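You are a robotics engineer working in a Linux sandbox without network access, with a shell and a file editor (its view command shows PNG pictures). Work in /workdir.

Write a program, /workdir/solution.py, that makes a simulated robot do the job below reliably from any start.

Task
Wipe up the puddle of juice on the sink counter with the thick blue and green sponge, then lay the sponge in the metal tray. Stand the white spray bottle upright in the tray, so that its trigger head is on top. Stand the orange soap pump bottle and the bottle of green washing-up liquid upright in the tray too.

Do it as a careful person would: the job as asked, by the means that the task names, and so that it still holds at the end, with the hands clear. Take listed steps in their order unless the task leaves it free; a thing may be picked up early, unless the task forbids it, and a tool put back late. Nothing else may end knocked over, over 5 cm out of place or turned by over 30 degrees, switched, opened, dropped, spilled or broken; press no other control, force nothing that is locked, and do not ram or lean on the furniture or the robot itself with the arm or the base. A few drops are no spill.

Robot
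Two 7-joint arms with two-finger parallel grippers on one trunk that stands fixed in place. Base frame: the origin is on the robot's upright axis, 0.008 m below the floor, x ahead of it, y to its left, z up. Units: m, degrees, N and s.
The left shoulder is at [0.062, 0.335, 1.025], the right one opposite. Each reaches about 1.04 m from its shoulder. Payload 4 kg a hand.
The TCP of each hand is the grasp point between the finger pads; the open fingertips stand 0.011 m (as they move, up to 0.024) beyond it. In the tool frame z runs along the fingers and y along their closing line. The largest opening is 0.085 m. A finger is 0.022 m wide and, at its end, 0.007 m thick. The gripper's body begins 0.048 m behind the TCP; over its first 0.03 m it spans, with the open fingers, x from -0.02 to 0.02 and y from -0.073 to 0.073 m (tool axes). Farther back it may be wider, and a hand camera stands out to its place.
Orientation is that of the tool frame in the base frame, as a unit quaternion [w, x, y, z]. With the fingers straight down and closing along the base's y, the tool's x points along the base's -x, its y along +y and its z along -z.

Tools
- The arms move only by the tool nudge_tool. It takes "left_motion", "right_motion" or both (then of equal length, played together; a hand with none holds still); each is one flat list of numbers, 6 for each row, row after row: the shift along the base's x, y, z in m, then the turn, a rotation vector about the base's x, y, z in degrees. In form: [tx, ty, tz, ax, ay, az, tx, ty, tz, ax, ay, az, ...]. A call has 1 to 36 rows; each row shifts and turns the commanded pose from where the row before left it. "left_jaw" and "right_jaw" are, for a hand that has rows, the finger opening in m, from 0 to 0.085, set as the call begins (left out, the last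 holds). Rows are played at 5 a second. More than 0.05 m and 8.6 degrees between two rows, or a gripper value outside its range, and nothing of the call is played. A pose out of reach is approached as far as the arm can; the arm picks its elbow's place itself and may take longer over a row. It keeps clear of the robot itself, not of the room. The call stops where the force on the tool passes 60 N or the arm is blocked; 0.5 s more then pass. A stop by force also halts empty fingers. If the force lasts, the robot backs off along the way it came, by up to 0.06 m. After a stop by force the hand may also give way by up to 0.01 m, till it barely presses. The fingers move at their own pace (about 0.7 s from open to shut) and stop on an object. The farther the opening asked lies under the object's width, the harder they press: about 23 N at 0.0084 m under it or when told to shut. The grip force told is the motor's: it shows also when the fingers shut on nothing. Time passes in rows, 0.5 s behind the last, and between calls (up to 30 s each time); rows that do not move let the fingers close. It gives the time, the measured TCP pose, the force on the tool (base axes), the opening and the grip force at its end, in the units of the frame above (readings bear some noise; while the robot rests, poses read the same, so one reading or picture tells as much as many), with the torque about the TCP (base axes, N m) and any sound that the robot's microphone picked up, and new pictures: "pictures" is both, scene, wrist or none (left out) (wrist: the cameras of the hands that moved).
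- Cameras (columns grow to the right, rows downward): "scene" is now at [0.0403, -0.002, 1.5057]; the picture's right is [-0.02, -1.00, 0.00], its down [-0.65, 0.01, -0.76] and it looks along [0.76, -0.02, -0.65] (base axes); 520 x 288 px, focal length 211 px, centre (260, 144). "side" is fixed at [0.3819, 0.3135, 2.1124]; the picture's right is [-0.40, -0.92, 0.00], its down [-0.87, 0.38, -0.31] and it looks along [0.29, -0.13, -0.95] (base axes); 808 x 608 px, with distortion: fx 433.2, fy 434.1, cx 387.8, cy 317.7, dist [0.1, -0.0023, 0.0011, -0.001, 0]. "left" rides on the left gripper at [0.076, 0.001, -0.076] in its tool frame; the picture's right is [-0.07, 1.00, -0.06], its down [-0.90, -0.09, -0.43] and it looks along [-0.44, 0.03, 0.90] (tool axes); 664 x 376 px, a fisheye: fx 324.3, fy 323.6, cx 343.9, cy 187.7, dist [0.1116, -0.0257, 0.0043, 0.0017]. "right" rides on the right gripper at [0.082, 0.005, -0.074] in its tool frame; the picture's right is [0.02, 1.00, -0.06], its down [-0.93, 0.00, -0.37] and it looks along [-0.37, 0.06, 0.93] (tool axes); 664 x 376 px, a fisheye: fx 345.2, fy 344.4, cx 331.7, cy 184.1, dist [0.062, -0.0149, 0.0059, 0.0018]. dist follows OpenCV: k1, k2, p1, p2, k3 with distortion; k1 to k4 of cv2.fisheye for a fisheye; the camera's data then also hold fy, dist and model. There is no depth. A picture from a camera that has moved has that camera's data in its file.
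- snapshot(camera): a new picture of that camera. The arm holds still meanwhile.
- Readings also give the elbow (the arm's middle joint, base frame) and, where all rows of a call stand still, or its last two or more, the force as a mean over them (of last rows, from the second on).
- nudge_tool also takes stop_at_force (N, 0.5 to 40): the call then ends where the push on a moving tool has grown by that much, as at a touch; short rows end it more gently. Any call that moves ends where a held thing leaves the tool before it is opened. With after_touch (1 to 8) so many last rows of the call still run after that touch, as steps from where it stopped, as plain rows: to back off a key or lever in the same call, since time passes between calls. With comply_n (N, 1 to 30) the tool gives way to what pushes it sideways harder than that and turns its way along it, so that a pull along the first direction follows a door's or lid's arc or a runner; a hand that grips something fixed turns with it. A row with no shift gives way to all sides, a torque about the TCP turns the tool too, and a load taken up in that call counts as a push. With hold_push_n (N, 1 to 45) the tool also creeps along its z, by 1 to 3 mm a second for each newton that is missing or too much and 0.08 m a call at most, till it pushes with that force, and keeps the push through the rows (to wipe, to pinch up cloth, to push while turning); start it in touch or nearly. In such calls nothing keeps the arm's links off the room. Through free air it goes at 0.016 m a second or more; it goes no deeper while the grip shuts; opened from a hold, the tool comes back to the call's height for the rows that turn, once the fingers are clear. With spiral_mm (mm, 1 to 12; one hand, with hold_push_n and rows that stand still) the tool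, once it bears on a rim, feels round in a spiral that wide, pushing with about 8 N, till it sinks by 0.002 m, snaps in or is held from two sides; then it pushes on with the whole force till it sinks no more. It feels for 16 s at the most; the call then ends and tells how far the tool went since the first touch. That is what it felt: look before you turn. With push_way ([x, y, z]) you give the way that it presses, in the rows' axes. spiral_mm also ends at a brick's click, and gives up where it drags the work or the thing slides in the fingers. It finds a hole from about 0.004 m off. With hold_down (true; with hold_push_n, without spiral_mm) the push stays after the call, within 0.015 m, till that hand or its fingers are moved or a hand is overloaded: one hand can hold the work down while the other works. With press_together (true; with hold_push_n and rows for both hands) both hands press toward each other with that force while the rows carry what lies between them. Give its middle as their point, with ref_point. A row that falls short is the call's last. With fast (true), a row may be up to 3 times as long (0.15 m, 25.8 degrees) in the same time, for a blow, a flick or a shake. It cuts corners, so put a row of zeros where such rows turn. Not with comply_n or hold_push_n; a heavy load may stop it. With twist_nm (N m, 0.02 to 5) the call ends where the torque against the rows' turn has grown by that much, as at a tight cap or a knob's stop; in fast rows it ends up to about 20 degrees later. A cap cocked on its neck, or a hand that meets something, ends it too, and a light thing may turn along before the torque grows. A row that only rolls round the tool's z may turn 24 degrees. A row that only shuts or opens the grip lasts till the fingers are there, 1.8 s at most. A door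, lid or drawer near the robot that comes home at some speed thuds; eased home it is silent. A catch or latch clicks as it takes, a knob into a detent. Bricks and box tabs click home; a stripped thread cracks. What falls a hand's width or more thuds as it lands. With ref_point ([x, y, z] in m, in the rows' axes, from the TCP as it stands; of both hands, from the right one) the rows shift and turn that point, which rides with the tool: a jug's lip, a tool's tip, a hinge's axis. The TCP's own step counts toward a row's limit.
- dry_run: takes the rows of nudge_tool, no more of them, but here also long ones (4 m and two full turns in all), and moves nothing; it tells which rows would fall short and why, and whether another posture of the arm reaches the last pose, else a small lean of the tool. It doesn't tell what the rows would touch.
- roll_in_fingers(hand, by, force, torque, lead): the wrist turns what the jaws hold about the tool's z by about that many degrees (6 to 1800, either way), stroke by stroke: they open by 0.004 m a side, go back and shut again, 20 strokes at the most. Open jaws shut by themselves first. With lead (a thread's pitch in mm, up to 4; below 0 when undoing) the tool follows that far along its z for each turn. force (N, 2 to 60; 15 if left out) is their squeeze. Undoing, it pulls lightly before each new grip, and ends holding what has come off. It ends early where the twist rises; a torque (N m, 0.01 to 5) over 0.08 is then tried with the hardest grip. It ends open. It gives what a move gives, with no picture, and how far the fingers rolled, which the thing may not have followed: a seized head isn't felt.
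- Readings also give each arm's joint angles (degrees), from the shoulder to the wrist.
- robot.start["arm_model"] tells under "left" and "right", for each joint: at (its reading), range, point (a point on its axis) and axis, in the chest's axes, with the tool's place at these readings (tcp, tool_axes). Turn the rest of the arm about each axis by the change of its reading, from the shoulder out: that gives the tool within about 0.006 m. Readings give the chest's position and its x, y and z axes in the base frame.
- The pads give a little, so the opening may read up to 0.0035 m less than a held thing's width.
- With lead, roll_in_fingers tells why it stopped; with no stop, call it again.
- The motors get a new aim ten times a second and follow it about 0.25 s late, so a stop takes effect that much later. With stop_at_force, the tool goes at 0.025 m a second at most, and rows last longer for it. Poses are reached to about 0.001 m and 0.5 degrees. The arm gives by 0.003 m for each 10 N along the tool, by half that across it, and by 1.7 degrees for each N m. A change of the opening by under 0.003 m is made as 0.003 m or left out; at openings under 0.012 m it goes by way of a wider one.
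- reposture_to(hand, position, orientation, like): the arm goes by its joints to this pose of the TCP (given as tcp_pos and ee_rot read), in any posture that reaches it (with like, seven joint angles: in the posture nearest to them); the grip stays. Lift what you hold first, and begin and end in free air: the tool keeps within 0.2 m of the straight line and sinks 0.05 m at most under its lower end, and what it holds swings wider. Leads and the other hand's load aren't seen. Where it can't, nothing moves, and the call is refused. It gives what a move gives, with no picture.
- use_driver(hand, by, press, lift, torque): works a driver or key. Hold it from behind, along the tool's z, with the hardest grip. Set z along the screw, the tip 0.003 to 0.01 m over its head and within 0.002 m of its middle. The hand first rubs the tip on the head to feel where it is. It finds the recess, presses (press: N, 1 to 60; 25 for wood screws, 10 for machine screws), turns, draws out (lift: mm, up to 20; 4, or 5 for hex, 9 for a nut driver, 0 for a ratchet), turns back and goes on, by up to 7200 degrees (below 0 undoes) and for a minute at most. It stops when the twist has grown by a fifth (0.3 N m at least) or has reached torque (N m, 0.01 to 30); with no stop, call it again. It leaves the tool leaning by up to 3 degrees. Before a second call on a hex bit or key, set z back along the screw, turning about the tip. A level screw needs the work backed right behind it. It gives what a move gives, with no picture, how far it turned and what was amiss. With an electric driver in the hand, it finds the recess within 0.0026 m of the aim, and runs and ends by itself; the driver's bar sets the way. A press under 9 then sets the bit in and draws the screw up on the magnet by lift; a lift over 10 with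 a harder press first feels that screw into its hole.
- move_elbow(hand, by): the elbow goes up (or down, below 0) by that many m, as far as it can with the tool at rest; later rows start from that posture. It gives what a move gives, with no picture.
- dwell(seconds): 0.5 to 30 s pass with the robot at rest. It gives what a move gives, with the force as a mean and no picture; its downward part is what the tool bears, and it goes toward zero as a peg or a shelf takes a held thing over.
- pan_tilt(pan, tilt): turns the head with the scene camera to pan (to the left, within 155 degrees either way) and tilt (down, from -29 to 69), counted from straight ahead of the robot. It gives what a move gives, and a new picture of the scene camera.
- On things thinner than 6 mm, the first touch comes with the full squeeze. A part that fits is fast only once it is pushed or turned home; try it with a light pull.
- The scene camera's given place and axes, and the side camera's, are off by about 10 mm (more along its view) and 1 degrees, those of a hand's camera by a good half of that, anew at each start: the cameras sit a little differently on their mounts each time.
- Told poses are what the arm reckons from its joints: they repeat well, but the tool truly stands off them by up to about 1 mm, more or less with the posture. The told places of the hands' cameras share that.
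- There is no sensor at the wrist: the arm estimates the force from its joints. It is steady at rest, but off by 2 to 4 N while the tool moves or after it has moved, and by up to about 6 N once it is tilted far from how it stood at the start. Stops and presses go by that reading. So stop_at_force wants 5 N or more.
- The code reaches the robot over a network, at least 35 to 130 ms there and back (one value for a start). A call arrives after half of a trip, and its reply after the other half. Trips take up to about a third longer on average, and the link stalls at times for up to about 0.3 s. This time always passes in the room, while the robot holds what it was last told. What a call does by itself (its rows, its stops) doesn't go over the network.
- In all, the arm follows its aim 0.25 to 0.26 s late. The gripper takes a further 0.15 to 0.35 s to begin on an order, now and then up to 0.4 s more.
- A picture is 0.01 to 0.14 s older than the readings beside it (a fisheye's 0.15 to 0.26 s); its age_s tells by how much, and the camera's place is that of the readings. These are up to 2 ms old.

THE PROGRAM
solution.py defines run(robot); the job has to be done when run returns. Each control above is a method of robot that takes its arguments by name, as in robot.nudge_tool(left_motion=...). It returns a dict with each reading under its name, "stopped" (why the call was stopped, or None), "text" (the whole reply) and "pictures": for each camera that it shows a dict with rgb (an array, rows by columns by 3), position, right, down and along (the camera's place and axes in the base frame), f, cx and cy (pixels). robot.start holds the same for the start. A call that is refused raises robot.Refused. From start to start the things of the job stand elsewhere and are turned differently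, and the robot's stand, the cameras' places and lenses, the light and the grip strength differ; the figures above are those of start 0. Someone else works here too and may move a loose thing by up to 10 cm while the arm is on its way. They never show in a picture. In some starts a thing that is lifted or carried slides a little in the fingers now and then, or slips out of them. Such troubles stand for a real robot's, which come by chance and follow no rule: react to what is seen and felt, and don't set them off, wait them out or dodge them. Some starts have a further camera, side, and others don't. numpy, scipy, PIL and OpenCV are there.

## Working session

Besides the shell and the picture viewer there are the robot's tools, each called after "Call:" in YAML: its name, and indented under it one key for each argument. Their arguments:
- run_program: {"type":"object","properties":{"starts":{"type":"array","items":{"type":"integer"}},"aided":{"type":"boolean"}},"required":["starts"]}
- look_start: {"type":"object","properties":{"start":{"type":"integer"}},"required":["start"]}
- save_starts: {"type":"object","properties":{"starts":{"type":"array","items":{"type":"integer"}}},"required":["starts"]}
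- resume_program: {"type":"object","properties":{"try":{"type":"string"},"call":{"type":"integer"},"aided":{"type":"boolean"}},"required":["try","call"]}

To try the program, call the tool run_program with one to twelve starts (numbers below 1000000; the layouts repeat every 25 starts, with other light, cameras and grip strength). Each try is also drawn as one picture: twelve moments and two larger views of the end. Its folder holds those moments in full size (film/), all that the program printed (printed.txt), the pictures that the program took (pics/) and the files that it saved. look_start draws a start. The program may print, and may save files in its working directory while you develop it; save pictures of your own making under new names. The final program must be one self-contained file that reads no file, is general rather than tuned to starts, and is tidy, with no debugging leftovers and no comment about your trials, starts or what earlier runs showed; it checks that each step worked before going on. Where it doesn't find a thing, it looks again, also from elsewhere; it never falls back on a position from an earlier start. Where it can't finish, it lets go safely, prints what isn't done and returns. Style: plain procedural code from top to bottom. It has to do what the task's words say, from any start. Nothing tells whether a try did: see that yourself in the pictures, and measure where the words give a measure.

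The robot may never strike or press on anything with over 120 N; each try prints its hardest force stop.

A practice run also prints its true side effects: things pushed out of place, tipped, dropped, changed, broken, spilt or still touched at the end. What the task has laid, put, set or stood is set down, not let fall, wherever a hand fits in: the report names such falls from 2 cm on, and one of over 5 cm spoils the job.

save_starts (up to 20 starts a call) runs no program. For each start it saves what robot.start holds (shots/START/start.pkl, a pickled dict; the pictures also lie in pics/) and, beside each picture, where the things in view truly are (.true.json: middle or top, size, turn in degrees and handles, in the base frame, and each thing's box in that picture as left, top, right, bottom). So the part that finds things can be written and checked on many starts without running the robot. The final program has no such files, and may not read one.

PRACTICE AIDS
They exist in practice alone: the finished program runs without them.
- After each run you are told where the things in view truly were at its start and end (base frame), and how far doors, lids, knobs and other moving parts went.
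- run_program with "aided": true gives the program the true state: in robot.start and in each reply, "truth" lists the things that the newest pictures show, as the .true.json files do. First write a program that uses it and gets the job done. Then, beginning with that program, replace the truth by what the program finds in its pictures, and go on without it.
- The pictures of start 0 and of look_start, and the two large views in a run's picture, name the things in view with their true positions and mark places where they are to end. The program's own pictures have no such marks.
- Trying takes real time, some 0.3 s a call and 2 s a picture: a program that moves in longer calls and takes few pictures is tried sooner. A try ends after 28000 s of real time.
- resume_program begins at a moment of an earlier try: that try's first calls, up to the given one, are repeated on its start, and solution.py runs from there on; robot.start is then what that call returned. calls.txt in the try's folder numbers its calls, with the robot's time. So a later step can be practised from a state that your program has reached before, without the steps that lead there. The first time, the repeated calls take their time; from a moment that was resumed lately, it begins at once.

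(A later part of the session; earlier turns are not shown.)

View /workdir/v/lk.png

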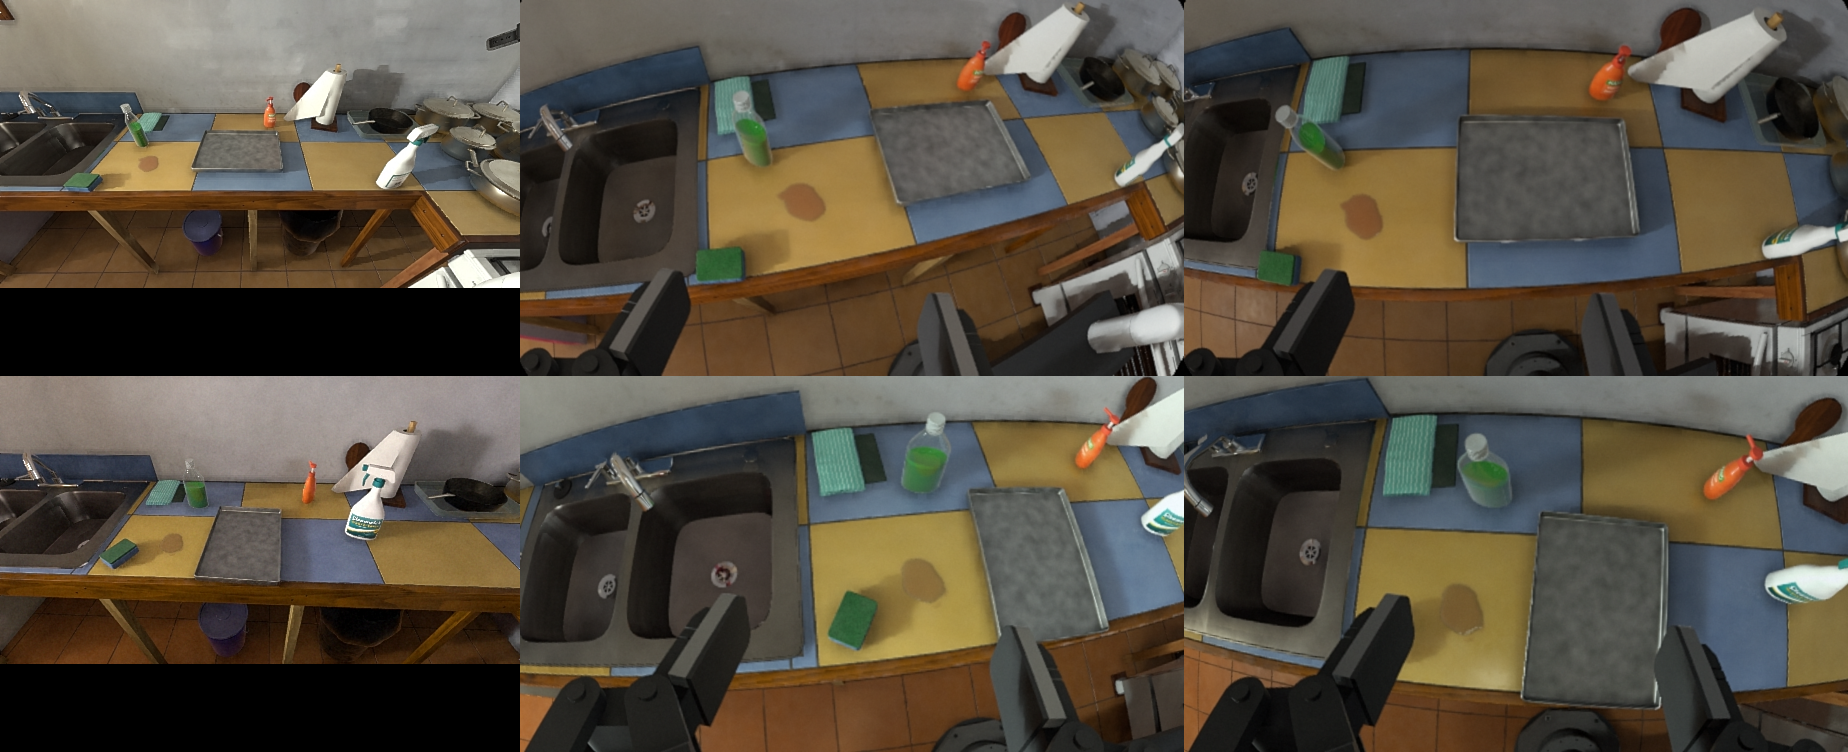

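```bash
cd /workdir && ls && wc -l src/*.py && cat src/30_camera.py src/35_counter.py
```

```text
_all.py
brief.sh
build.sh
cal.pkl
camlib.py
debug_tail.py
dev.py
drop_tail.py
exp_head.py
fn.sh
kin.py
lk.py
lying.pkl
mont.py
par.sh
pics
rect.py
resume2_tail.py
resume_tail.py
runs
shots
solution.py
src
src_v1
src_v2
src_v3
start0
t1.py
t10.py
t11.py
t12.py
t13.py
t14.py
t15.py
t16.py
t17.py
t2.py
t20.py
t21.py
t22.py
t23.py
t24.py
t25.py
t26.py
t27.py
t28.py
t29.py
t3.py
t30.py
t31.py
t32.py
t33.py
t34.py
t35.py
t36.py
t37.py
t38.py
t39.py
t4.py
t40.py
t41.py
t42.py
t43.py
t44.py
t45.py
t5.py
t6.py
t7.py
t8.py
t9.py
v
variants.py
worlds.pkl
  135 src/10_geometry.py
   80 src/15_shapes.py
   55 src/20_robot.py
  187 src/30_camera.py
   43 src/35_counter.py
  217 src/40_things.py
   74 src/45_puddle.py
  140 src/50_room.py
  209 src/55_plan.py
  132 src/60_act.py
  282 src/70_job.py
 1554 total

# ---------------------------------------------------------------- cameras

def project(view, points):
    """Pixel positions of base-frame points."""
    x, y, z = np.moveaxis((points - view.pose[:3, 3]) @ view.pose[:3, :3], -1, 0)
    radius = np.hypot(x, y) + 1e-9
    scale = np.interp(np.arctan2(radius, z), view.angles, view.radii) / radius
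    return np.stack([x * scale, y * scale], -1) * view.focal + view.centre


def sample(image, pixels):
    """Image values at pixel positions, zero outside the picture."""
    flat = np.float32(pixels).reshape(-1, 2)
    rows = np.pad(flat, ((0, -len(flat) % 512), (0, 0))).reshape(-1, 512, 2)
    values = cv2.remap(image, rows, None, cv2.INTER_LINEAR).reshape((-1,) + image.shape[2:])
    return values[:len(flat)].reshape(pixels.shape[:-1] + image.shape[2:])


def fill_hull(image, pixels, value):
    cv2.fillConvexPoly(image, cv2.convexHull(np.int32(np.round(pixels * 16))), value, cv2.LINE_8, 4)


def make_view(world, camera, picture, reading):
    """A picture together with its lens, its place and the robot's state."""
    angles = np.linspace(0, 1.5, 300)
    if picture.get("model") == "fisheye":
        radii = angles * np.polyval([*picture["dist"][::-1], 1], angles ** 2)
    else:
        radii = np.tan(angles)
    told = pose(picture["position"], np.c_[picture["right"], picture["down"], picture["along"]])
    return SimpleNamespace(camera=camera, rgb=np.asarray(picture["rgb"], np.uint8), reading=reading,
                           told=told, pose=told @ world.mounts[camera], angles=angles, radii=radii,
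                           focal=np.array([picture["f"], picture.get("fy", picture["f"])]),
                           centre=np.array([picture["cx"], picture["cy"]]) - 0.5)


def robot_mask(world, view):
    """True where the robot's own arms hide the room."""
    mask = np.zeros(view.rgb.shape[:2], np.uint8)
    ball = grid(*[(-1, 0, 1)] * 3)
    ball = 0.058 * ball / np.maximum(length(ball), 1)[:, None]
    for hand in HANDS:
        boxes = hand_boxes(view.reading[hand + "_width"])[:8 if hand == view.camera else None]
        solids = [transform(tool_pose(view.reading, hand), grid(*box.T)) for box in boxes]
        joints = forward(world.arms[hand], joint_angles(view.reading, hand))[1]
        for first, second in zip(joints[[0, 1, 3]], joints[[1, 3, 5]]):
            stops = np.linspace(first, second, 6)
            solids += [np.r_[ball + a, ball + b] for a, b in zip(stops, stops[1:])]
        for solid in solids:
            solid = solid[(solid - view.pose[:3, 3]) @ view.pose[:3, 2] > 0.01]
            if len(solid):
                fill_hull(mask, project(view, solid), 1)
    return cv2.dilate(mask, np.ones((7, 7), np.uint8)) > 0


def locate_camera_by_fingers(views):
    """The shift of a hand camera, in its own axes, that lays the pads' edges onto the pictures."""
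    first = views[0]
    (_, inner, back), (top, outer, tip) = hand_boxes(first.reading[first.camera + "_width"])[0]
    edges = [[(top, outer, back), (top, outer, tip)], [(top, outer, tip), (top, inner, tip)],
             [(top, inner, back), (top, inner, tip)], [(top, inner, tip), (-top, inner, tip)],
             [(-top, inner, tip), (-top, inner, back)]]
    points = np.array([np.linspace(a, b, 14)[1:-1] * (1, side, 1) for a, b in edges for side in (1, -1)])
    points = transform(tool_pose(first.reading, first.camera), points)
    images = [np.log(cv2.GaussianBlur(np.float32(view.rgb), (0, 0), 1) + 20) for view in views]

    def contrast(shifts):
        pixels = project(first, points - (np.atleast_2d(shifts) @ first.pose[:3, :3].T)[:, None, None])
        across = np.gradient(pixels, axis=-2)[..., ::-1] * (1, -1)
        across *= 1.5 / length(across)[..., None]
        pixels, across = pixels.reshape(len(pixels), -1, 2), across.reshape(len(pixels), -1, 2)
        steps = [length(sample(image, pixels + across) - sample(image, pixels - across)) for image in images]
        inside = pixels[..., 1] < first.rgb.shape[0] - 3
        return (np.sqrt(np.mean(steps, 0)) * inside).sum(1) / (inside.sum(1) + 10)

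    shifts = grid(*[np.arange(-0.012, 0.0121, 0.001)] * 2, np.arange(-0.018, 0.0181, 0.002))
    start = shifts[np.argmax(contrast(shifts))]
    return climb(lambda shift: contrast(shift)[0], start, [0.0005, 0.0005, 0.001], 3)[0]


def ramp(values, zero, one):
    return np.clip((values - zero) / (one - zero), 0, 1)


def chroma(view):
    """The logarithms of red over green and of blue over green."""
    logs = np.log(cv2.GaussianBlur(np.float32(view.rgb), (0, 0), 0.7) + 8)
    return logs[..., ::2] - logs[..., 1:2]


def colour_cast(views):
    """The chroma that grey things have in these pictures."""
    values = np.concatenate([chroma(view)[(view.rgb.min(2) > 70) & (view.rgb.max(2) < 250)] for view in views])
    cast = np.zeros(2, np.float32)
    for reach in (0.16, 0.12, 0.08, 0.08):
        near = length(values - cast) < reach
        if near.any():
            cast = np.median(values[near], 0)
    return cast


def classify(world, view):
    """Gives the view its map, from 0 to 1, of each colour."""
    red, blue = np.moveaxis(chroma(view) - world.casts[view.camera], -1, 0)
    view.hidden = robot_mask(world, view) | (view.rgb.max(2) < 8)
    bright = cv2.GaussianBlur(np.float32(view.rgb.max(2)), (0, 0), 0.7)
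    slope = blue / np.maximum(-red, 0.01)
    grey = ramp(np.hypot(red, blue), 0.2, 0.08)
    white = grey * ramp(bright, 60, 190)
    teal = ramp(-red, 0.15, 0.45) * ramp(abs(slope), 0.45, 0.25)
    view.colours = {
        "grey": grey, "white": white, "teal": teal,
        "label": np.maximum(white, ramp(-red, 0.03, 0.12) * ramp(slope, 0.45, 0.25)),
        "warm": ramp(red, 0.03, 0.13) * ramp(red - blue, 0.15, 0.35),
        "orange": ramp(red, 0.28, 0.55) * ramp(bright, 60, 130),
        "green": ramp(-red - 0.38 * blue, 0.1, 0.3) * ramp(-blue, 0.02, 0.16) * ramp(-slope, 0.2, 0.4),
        "blue": ramp(blue - red, 0.1, 0.28) * ramp(slope, 0.3, 0.5) * ramp(-red, 0, 0.06),
        "yellow": ramp(-blue, 0.12, 0.3) * ramp(red, 0, 0.06) * ramp(red, 0.38, 0.3)}
    view.colours["foam"] = 0.6 * view.colours["blue"]
    view.colours["glossy green"] = 0.35 + 0.5 * view.colours["green"]
    view.colours["cap"] = 0.2 + grey * (0.5 + 0.3 * ramp(bright / (cv2.blur(bright, (45, 45)) + 1), 1.05, 1.4))
    view.colours["plastic"] = 0.5 + 0.2 * ramp(bright, 90, 40)
    view.colours["clear"] = np.full_like(grey, 0.5)
    return view


def align_on_tiles(world, views):
    """Finds the counter's height, and the cameras' small turns, at which all pictures show
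    the same pattern of tiles."""
    area = grid(np.arange(-0.1, 1.3, 0.006), np.arange(-1.1, 1.1, 0.006))
    layers = []
    for view in views:
        yellow, blue = view.colours["yellow"], view.colours["blue"]
        layers.append(np.dstack([yellow - blue, yellow + blue]) * ~view.hidden[..., None])

    def disagreement(images, poses, points):
        seen = np.array([sample(image, project(SimpleNamespace(**dict(vars(view), pose=place)), points))
                         for view, image, place in zip(views, images, poses)])
        sign, weight = seen[..., 0] / (seen[..., 1] + 0.01), ramp(seen[..., 1], 0.5, 0.7)
        mean = (sign * weight).sum(0) / (weight.sum(0) + 1e-6)
        return (sign - mean) * weight, mean, weight

    def mounts(values):
        result = {"scene": pose(0.008 * values[6:9], turn(0.7 * values[9:12]))}
        for hand, spin in zip(HANDS, (values[:3], values[3:6])):
            view = next(view for view in views if view.camera == hand)
            fingers = (np.linalg.inv(view.told) @ tool_pose(view.reading, hand))[:3, 3]
            result[hand] = pose(fingers, turn(0.4 * spin)) @ pose(-fingers) @ world.mounts[hand]
        return result

    def at_height(points, height):
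        return np.c_[points, np.full(len(points), height)]

    def misses(values):
        trial = mounts(values)
        poses = [view.told @ trial[view.camera] for view in views]
        return disagreement(images, poses, at_height(borders, height + 0.03 * values[12]))[0].ravel()

    images = [cv2.GaussianBlur(layer, (0, 0), view.focal[0] / 90) for view, layer in zip(views, layers)]
    poses = [view.pose for view in views]
    height = min(np.arange(0.78, 1.06, 0.01),
                 key=lambda z: np.sum(disagreement(images, poses, at_height(area[::5], z))[0] ** 2))
    _, mean, weight = disagreement(images, poses, at_height(area, height))
    borders = area[(abs(mean) < 0.85) & (weight.sum(0) > 1.9)]
    values = np.zeros(13)
    for spread in (0.6, 0.4, 0.3, 0.2, 0.2, 0.2, 0.2):
        errors = misses(values)
        slopes = np.array([(misses(values + step) - misses(values - step)) / 0.4 for step in 0.2 * np.eye(13)])
        weighted = slopes / (1 + (errors / spread) ** 2)
        values -= np.linalg.solve(weighted @ slopes.T + 0.5 * np.eye(13), weighted @ errors + 0.5 * values)
    world.mounts, world.height = mounts(values), height + 0.03 * values[12]


def calibrate(world, views):
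    """Finds each camera's colour cast and its seat on its mount, and the counter's height."""
    for camera in world.mounts:
        own = [view for view in views if view.camera == camera]
        world.casts[camera] = colour_cast(own)
        if camera in HANDS:
            world.mounts[camera] = pose(locate_camera_by_fingers(own))
    for view in views:
        view.pose = view.told @ world.mounts[view.camera]
        classify(world, view)
    align_on_tiles(world, views)
    for view in views:
        view.pose = view.told @ world.mounts[view.camera]


# ---------------------------------------------------------------- the counter

def mosaic(views, colour, points):
    """The mean share of a colour at these points, and how many pictures show each point."""
    total = count = 0
    for view in views:
        layers = np.float32(np.dstack([view.colours[colour], np.ones(view.hidden.shape)]) * ~view.hidden[..., None])
        values = sample(layers, project(view, points))
        total, count = total + values[..., 0], count + values[..., 1]
    return total / (count + 1e-6), count


def find_counter(world, views):
    """Finds the direction toward the wall, and how far along it the tiles begin and end.
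    The floor may be yellow and the wall blue, so each colour tells only one edge."""
    points = grid(np.arange(-0.1, 1.5, 0.004), np.arange(-1.1, 1.1, 0.004), [world.height])
    points[:, :2] += np.random.default_rng(0).uniform(-0.002, 0.002, (len(points), 2))
    bins, tiles = np.arange(-1, 2, 0.004), {}
    for colour in ("blue", "yellow"):
        share, count = mosaic(views, colour, points)
        tiles[colour] = points[(share > 0.6) & (count > 1.5)]

    def edges(colour, heading):
        profile = np.histogram(tiles[colour] @ direction(heading), bins)[0].astype(float)
        return ndimage.gaussian_filter1d(profile, 2, order=1)

    heading = max(np.arange(-75, 75, 0.5), key=lambda angle: np.sum(edges("blue", angle) ** 2)
                  + np.sum(edges("blue", angle + 90) ** 2))
    heading = min((angle for angle in (heading - 90, heading, heading + 90) if abs(angle) < 90),
                  key=lambda angle: np.std(tiles["blue"] @ direction(angle)))
    world.wallward = direction(heading)
    near, far = np.percentile(tiles["blue"] @ world.wallward, 5), np.percentile(tiles["yellow"] @ world.wallward, 97)
    world.front = bins[np.argmax(edges("blue", heading) * (abs(bins[1:] - near) < 0.12))]
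    world.back = bins[np.argmin(edges("yellow", heading) * (abs(bins[1:] - far) < 0.15))]


def counter_spots(world, spacing, overhang=0.0):
    """A grid of points on the counter, in rows along the wall."""
    xs = np.arange(world.front - overhang, world.back, spacing)
    spots = grid(xs, np.arange(-1.1, 1.1, spacing), [world.height]) @ turn_about_z(heading_of(world.wallward)).T
    return spots.reshape(len(xs), -1, 3)
```

```bash
cd /workdir && cat src/40_things.py src/45_puddle.py
```

```text
# ---------------------------------------------------------------- finding the things

# The likeness from which on a thing counts as seen; they are looked for in this order.
LIKE = {SOAP: 0.45, SPRAY: 0.42, SPONGE: 0.6, LIQUID: 0.58, TRAY: 0.4, TOWEL: 0.3}


def paint(view, shape, place):
    """The window of the picture around a shape, the number of the part that shows in each of
    its pixels, and the pixels that a centimetre spans there. None if it is out of sight."""
    points = transform(place, corners(shape))
    pixels, distances = project(view, points), length(points - view.pose[:3, 3])
    span = int(np.clip(0.01 * view.focal[0] / distances.mean(), 2, 12))
    low = np.maximum(pixels.min(0).astype(int) - span - 2, 0)
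    high = np.minimum(pixels.max(0).astype(int) + span + 3, view.hidden.shape[::-1])
    if (high <= low).any():
        return None
    parts = np.zeros((high - low)[::-1], np.uint8)
    ends = np.cumsum([0] + [len(points) for _, points in shape])
    depths = np.add.reduceat(distances, ends[:-1]) / np.diff(ends)
    depths += [colour in ("clear", "plastic") for colour, _ in shape]
    for index in np.argsort(-depths):
        fill_hull(parts, pixels[ends[index]:ends[index + 1]] - low, int(index) + 1)
    return np.s_[low[1]:high[1], low[0]:high[0]], parts, span


def in_sight(world, view, names):
    """True where neither the robot nor one of these things is in the way."""
    shown = ~view.hidden
    for name in names:
        painted = paint(view, world.shapes[name], world.things[name])
        if painted:
            shown[painted[0]] &= cv2.dilate(painted[1], np.ones((3, 3), np.uint8)) == 0
    return shown


def evidence(world, name, view, place=None):
    """For each colour of a thing, how much each pixel speaks for (+1) or against (-1) it.
    Pixels say nothing where the robot or a nearer thing is in the way."""
    limit = np.inf if place is None or name == TRAY else length((place - view.pose)[:2, 3]) + 0.02
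    shown = in_sight(world, view, [other for other, at in world.things.items()
                                   if other not in (name, TRAY) and length((at - view.pose)[:2, 3]) < limit])
    return view, {colour: np.float32((2 * view.colours[colour] - 1) * shown) for colour, _ in world.shapes[name]}, shown


def agreement(evidences, shape, place):
    """The sum of the evidence over the pixels that a shape would cover."""
    total = 0
    for view, gains, _ in evidences:
        painted = paint(view, shape, place)
        for number, (colour, _) in enumerate(shape if painted else [], 1):
            total += gains[colour][painted[0]][painted[1] == number].sum()
    return total


def colour_sums(view, shown, shape, place, colour):
    """The amount of a colour and the area, in square centimetres, where a shape would show that
    colour; then the same for a band around it."""
    painted = paint(view, shape, place)
    if not painted:
        return np.zeros((2, 2))
    window, parts, span = painted
    inside = np.array([False] + [own.endswith(colour) for own, _ in shape])[parts]
    around = cv2.dilate(np.uint8(inside), np.ones((2 * span + 1,) * 2, np.uint8)) > parts
    patches = [view.colours[colour][window][patch & shown[window]] for patch in (inside, around)]
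    return np.array([(patch.sum(), len(patch)) for patch in patches]) / span ** 2


def likeness(evidences, shape, place):
    """Near 1 where the pictures show the shape's colours inside its outline and not around it."""
    contrasts = []
    for colour in {colour.split()[-1] for colour, _ in shape} - {"clear", "plastic", "cap", "foam"}:
        amounts, areas = sum(colour_sums(view, shown, shape, place, colour) for view, _, shown in evidences).T
        contrasts.append(amounts / (areas + 2) @ (1, -0.7))
    return np.mean(contrasts)


def sightings(evidences, shape, place):
    """In how many of the pictures a shape would show; a part of it counts as a part."""
    points = transform(place, corners(shape))
    return sum(sample(np.float32(shown), project(view, points)).mean() for view, _, shown in evidences)


def resting_poses(world, name, upset):
    """The ways in which a thing can rest on the counter at the origin, before any turn about z."""
    spins = [(0, 0, 0)]
    if upset and name not in (TRAY, TOWEL):
        spins += [(90, 0, 0), (180 if name == SPONGE else -90, 0, 0)]
    shape = world.shapes[name]
    return [pose((*-(axes @ shape[0][1].mean(0))[:2], -(corners(shape) @ axes[2]).min()), axes) for axes in turn(spins)]


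def rough_places(world, name, views, spots, rest):
    """The few spots and turns at which sample points of the shape best meet their colours."""
    turns = np.arange(0, 180 if name == TRAY else 360, 20)
    scores = np.zeros((len(turns), len(spots)))
    for view in views:
        gains = evidence(world, name, view)[1]
        for colour, points in world.shapes[name]:
            middle = points.mean(0)
            probes = [(middle, 1)]
            if name == TRAY:
                probes = [(middle + scale * (point - middle), weight) for point in points[1:12:3]
                          for scale, weight in ((0.4, 1), (0.85, 1), (1.2, -1))]
            for probe, weight in probes if colour != "clear" else []:
                offsets = turn_about_z(turns) @ transform(rest, [probe])[0]
                scores += weight * sample(gains[colour], project(view, spots + offsets[:, None]))
    found = []
    for _ in range(8):
        row, column = np.unravel_index(np.argmax(scores), scores.shape)
        found.append([*spots[column, :2], turns[row]])
        scores[:, length(spots - spots[column]) < 0.05] = -np.inf
    return found


def find(world, name, views, around=None, upset=False):
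    """The resting pose of a thing that fits the pictures best, and its likeness."""
    spots = counter_spots(world, 0.012, 0.04).reshape(-1, 3)
    if around is not None:
        spots = spots[length((spots - around)[:, :2]) < (0.35 if upset else 0.16)]
    shape, candidates = world.shapes[name], []

    def placed(values, rest):
        spot = np.array([*values[:2], world.height])
        raised = name != TRAY and TRAY in world.things and depth_in_tray(world, spot) > 0
        return pose(spot + raised * TRAY_FLOOR * UP, turn_about_z(values[2])) @ rest

    def settle(values, rest, strides, rounds):
        seen = [evidence(world, name, view, placed(values, rest)) for view in views]
        values, score = climb(lambda trial: agreement(seen, shape, placed(trial, rest)), values, strides, rounds)
        place = placed(values, rest)
        return SimpleNamespace(values=values, rest=rest, score=score,
                               likeness=likeness(seen, shape, place) * ramp(sightings(seen, shape, place), 0, 0.5 * len(views)))

    for rest in resting_poses(world, name, upset):
        candidates += [settle(values, rest, (0.01, 0.01, 20), 1) for values in rough_places(world, name, views, spots, rest)]
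    best = max(candidates, key=lambda fit: fit.likeness)
    best = max((settle(best.values + (0, 0, spin), best.rest, (0.006, 0.006, 20), 2) for spin in (0, 90, 180, 270)),
               key=lambda fit: fit.score)
    best = settle(best.values, best.rest, (0.002, 0.002, 4), 3)
    return placed(best.values, best.rest), best.likeness


def depth_in_tray(world, points):
    """How far points lie inside the tray's rim, seen from above."""
    local = (points - world.things[TRAY][:3, 3]) @ world.things[TRAY][:3, :2]
    return (corners(world.shapes[TRAY]).max(0)[:2] - abs(local)).min(-1)


def fit_tray_size(world, views):
    """Refines the tray's pose together with its size."""
    place = world.things[TRAY]
    seen = [evidence(world, TRAY, view) for view in views]

    def moved(values):
        return place @ pose((*values[:2], 0), turn_about_z(values[2]))

    best, _ = climb(lambda values: agreement(seen, tray_shape(values[3]), moved(values)),
                    (0, 0, 0, 0.36), (0.004, 0.004, 2, 0.01), 4)
    world.things[TRAY], world.shapes[TRAY] = moved(best), tray_shape(best[3])


def search(world, name, views, around=None):
    """Looks for a thing, standing or else lying, and notes its pose. Tells whether it was found."""
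    place, quality = find(world, name, views, around)
    if quality < LIKE[name] + 0.15:
        place, quality = find(world, name, views, around, upset=True)
    if quality < LIKE[name]:
        return False
    new, world.things[name] = name not in world.things, place
    if new and name == TRAY:
        fit_tray_size(world, views)
    return True


def relocate(world, name, views):
    """Follows a thing that was seen before. Tells whether these pictures show it."""
    place, shape = world.things[name], world.shapes[name]
    views = [view for view in views if name != TRAY or view.pose[2, 3] > world.height + 0.45]
    seen = [evidence(world, name, view, place) for view in views]
    if sightings(seen, shape, place) < 0.6:
        return False

    def moved(values):
        return pose(place[:3, 3] + (*values[:2], 0), turn_about_z(values[2]) @ place[:3, :3])

    best, _ = climb(lambda values: agreement(seen, shape, moved(values)), (0, 0, 0), (0.004, 0.004, 6), 4)
    if length(best[:2]) > 0.015 or likeness(seen, shape, moved(best)) < 0.75 * LIKE[name]:
        return search(world, name, views, place[:3, 3])
    world.things[name] = moved(best)
    return True


def locate_in_hand(world, hold, views):
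    """The pose of the held thing, which may have slid down or swung between the fingers.
    Each change has to earn its price in evidence."""
    tool, shape, before = tool_pose(world.reading, hold.hand), world.shapes[hold.name], world.things[hold.name]
    seen = [evidence(world, hold.name, view, before) for view in views]
    weights = [length(transform(before, corners(shape)) - view.pose[:3, 3]).min() ** 1.5 for view in views]
    for view, gains, shown in seen:
        for colour in gains:  # evidence counts from midway between the thing and its background
            amounts, areas = colour_sums(view, shown, shape, before, colour).T
            gains[colour] -= np.clip(np.mean((2 * amounts - areas) / (areas + 0.5)), -0.8, 0.8) * shown

    def moved(values):
        swing, spin, lean = values[3:]
        tipping = turn((0, swing, 0) + lean * np.cross((0, 1, 0), hold.grip[2, :3]))
        return tool @ pose(values[:3], tipping) @ np.linalg.inv(hold.grip) @ pose(axes=turn_about_z(spin))

    def score(values):
        total = np.dot([agreement([one], shape, moved(values)) for one in seen], weights)
        price = abs(values) @ (1, 5, 1, 0.006, 0.0005, 0.007) + 20 * max(tool[2, :3] @ values[:3], 0)
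        return total - abs(total) * price

    start = max((np.r_[-slide * tool[2, :3], 0, 0, 0] for slide in np.arange(0, 0.05, 0.004)), key=score)
    return moved(climb(score, start, (0.006, 0.002, 0.006, 4, 8, 4), 4)[0])


# ---------------------------------------------------------------- finding the puddle

def bare_counter(world, views, points):
    """A top view of a 2 mm grid on the counter, without the robot and the things. Juice absorbs
    green light, so it gives the slopes of green and of green over red, and the bends of green."""
    derivatives = weights = 0
    for view in views:
        shown = in_sight(world, view, world.things)
        shown &= cv2.blur(view.colours["warm"] + view.colours["blue"], (5, 5)) > 0.5
        pixels = project(view, points)
        weight = cv2.erode(np.float32(sample(np.float32(shown), pixels) > 0.99), np.ones((9, 9), np.uint8))
        weight *= (view.focal[0] / 300 / length(points - view.pose[:3, 3])) ** 2
        red, green, _ = np.moveaxis(np.log(sample(np.float32(view.rgb), pixels) + 20), -1, 0)
        layers = [(green, (1, 0)), (green, (0, 1)), (green - red, (1, 0)), (green - red, (0, 1)),
                  (green, (2, 0)), (green, (1, 1)), (green, (0, 2))]
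        derivatives = derivatives + weight * [ndimage.gaussian_filter(layer, 1.4, order) for layer, order in layers]
        weights = weights + weight
    return np.split(derivatives / (weights + 1e-9), [2, 4])


def redness(world, views, outline):
    """For the visible points inside an outline, how much redder they are than the tile around."""
    middle = outline.mean(0)
    scales = np.r_[np.sqrt(np.linspace(0.02, 0.9, 12)), 1.4, 1.5, 1.6]
    points = middle + scales[:, None, None] * (outline - middle)
    total = weights = 0
    for view in views:
        pixels = project(view, points)
        shown = cv2.erode(np.float32(in_sight(world, view, world.things)), np.ones((5, 5), np.uint8))
        shown = (sample(shown, pixels) > 0.99) & (sample(view.colours["warm"], pixels) > 0.5)
        red = sample(chroma(view), pixels)[..., 0]
        if shown[12:].sum() > 20:
            weight = shown[:12] * view.focal[0] / length(middle - view.pose[:3, 3])
            total, weights = total + weight * (red[:12] - np.median(red[12:][shown[12:]])), weights + weight
    return np.extract(weights, total / np.maximum(weights, 1))


def find_puddle(world, views, least):
    """The oval on the tiles along which a sharp, dark rim is most distinct, and the juice's tint.
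    None if it is less distinct than asked."""
    points = counter_spots(world, 0.002)
    slopes, tints, bends = (part / (ndimage.uniform_filter(np.linalg.norm(part, axis=0), 15) + 0.002)
                            for part in bare_counter(world, views, points))
    normals = direction(np.arange(0, 360, 10))[:, :2]

    def along(factors, layers):
        return np.float32(np.clip(np.tensordot(factors, layers, 1), -1, 1))

    rims = [along([x * x, 2 * x * y, y * y], bends) + along([x, y], tints)
            + np.roll(along([x, y], slopes), (-round(1.5 * x), -round(1.5 * y)), (0, 1)) / 2 for x, y in normals]
    outline, best = None, least
    for radius, heading in grid(np.arange(13, 27, 1.5), np.arange(0, 180, 30)):
        oval = turn_about_z(heading)[:2, :2] * (radius * 1.15, radius / 1.15)
        offsets = np.int32(np.round(normals @ oval / length(normals @ oval)[:, None] @ oval.T))
        arcs = np.array([np.roll(rim, -offset, (0, 1)) for rim, offset in zip(rims, offsets)])
        arcs = arcs.reshape((9, -1) + arcs.shape[1:]).mean(1) / 2.5
        scores = (arcs.mean(0) - 0.5 * arcs.std(0)) * np.sqrt(radius / 20)
        if scores.max() > best:
            middle = np.unravel_index(np.argmax(scores), scores.shape)
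            outline, best = points[tuple(np.clip(middle + offsets, 0, np.array(scores.shape) - 1).T)], scores.max()
    if outline is None:
        return None
    tint = np.median(np.r_[redness(world, views, outline), 0])
    return SimpleNamespace(outline=outline, tint=tint, wiped=False, gone=False)


def juice_left(world, views):
    """Whether the puddle's tint or its rim still shows."""
    puddle, rim = world.puddle, find_puddle(world, views, 0.42)
    stained = redness(world, views, puddle.outline) > max(0.6 * puddle.tint, 0.04)
    return (stained.sum() >= 0.02 * len(stained)
            or rim is not None and length((rim.outline - puddle.outline).mean(0)) < 0.04)
```

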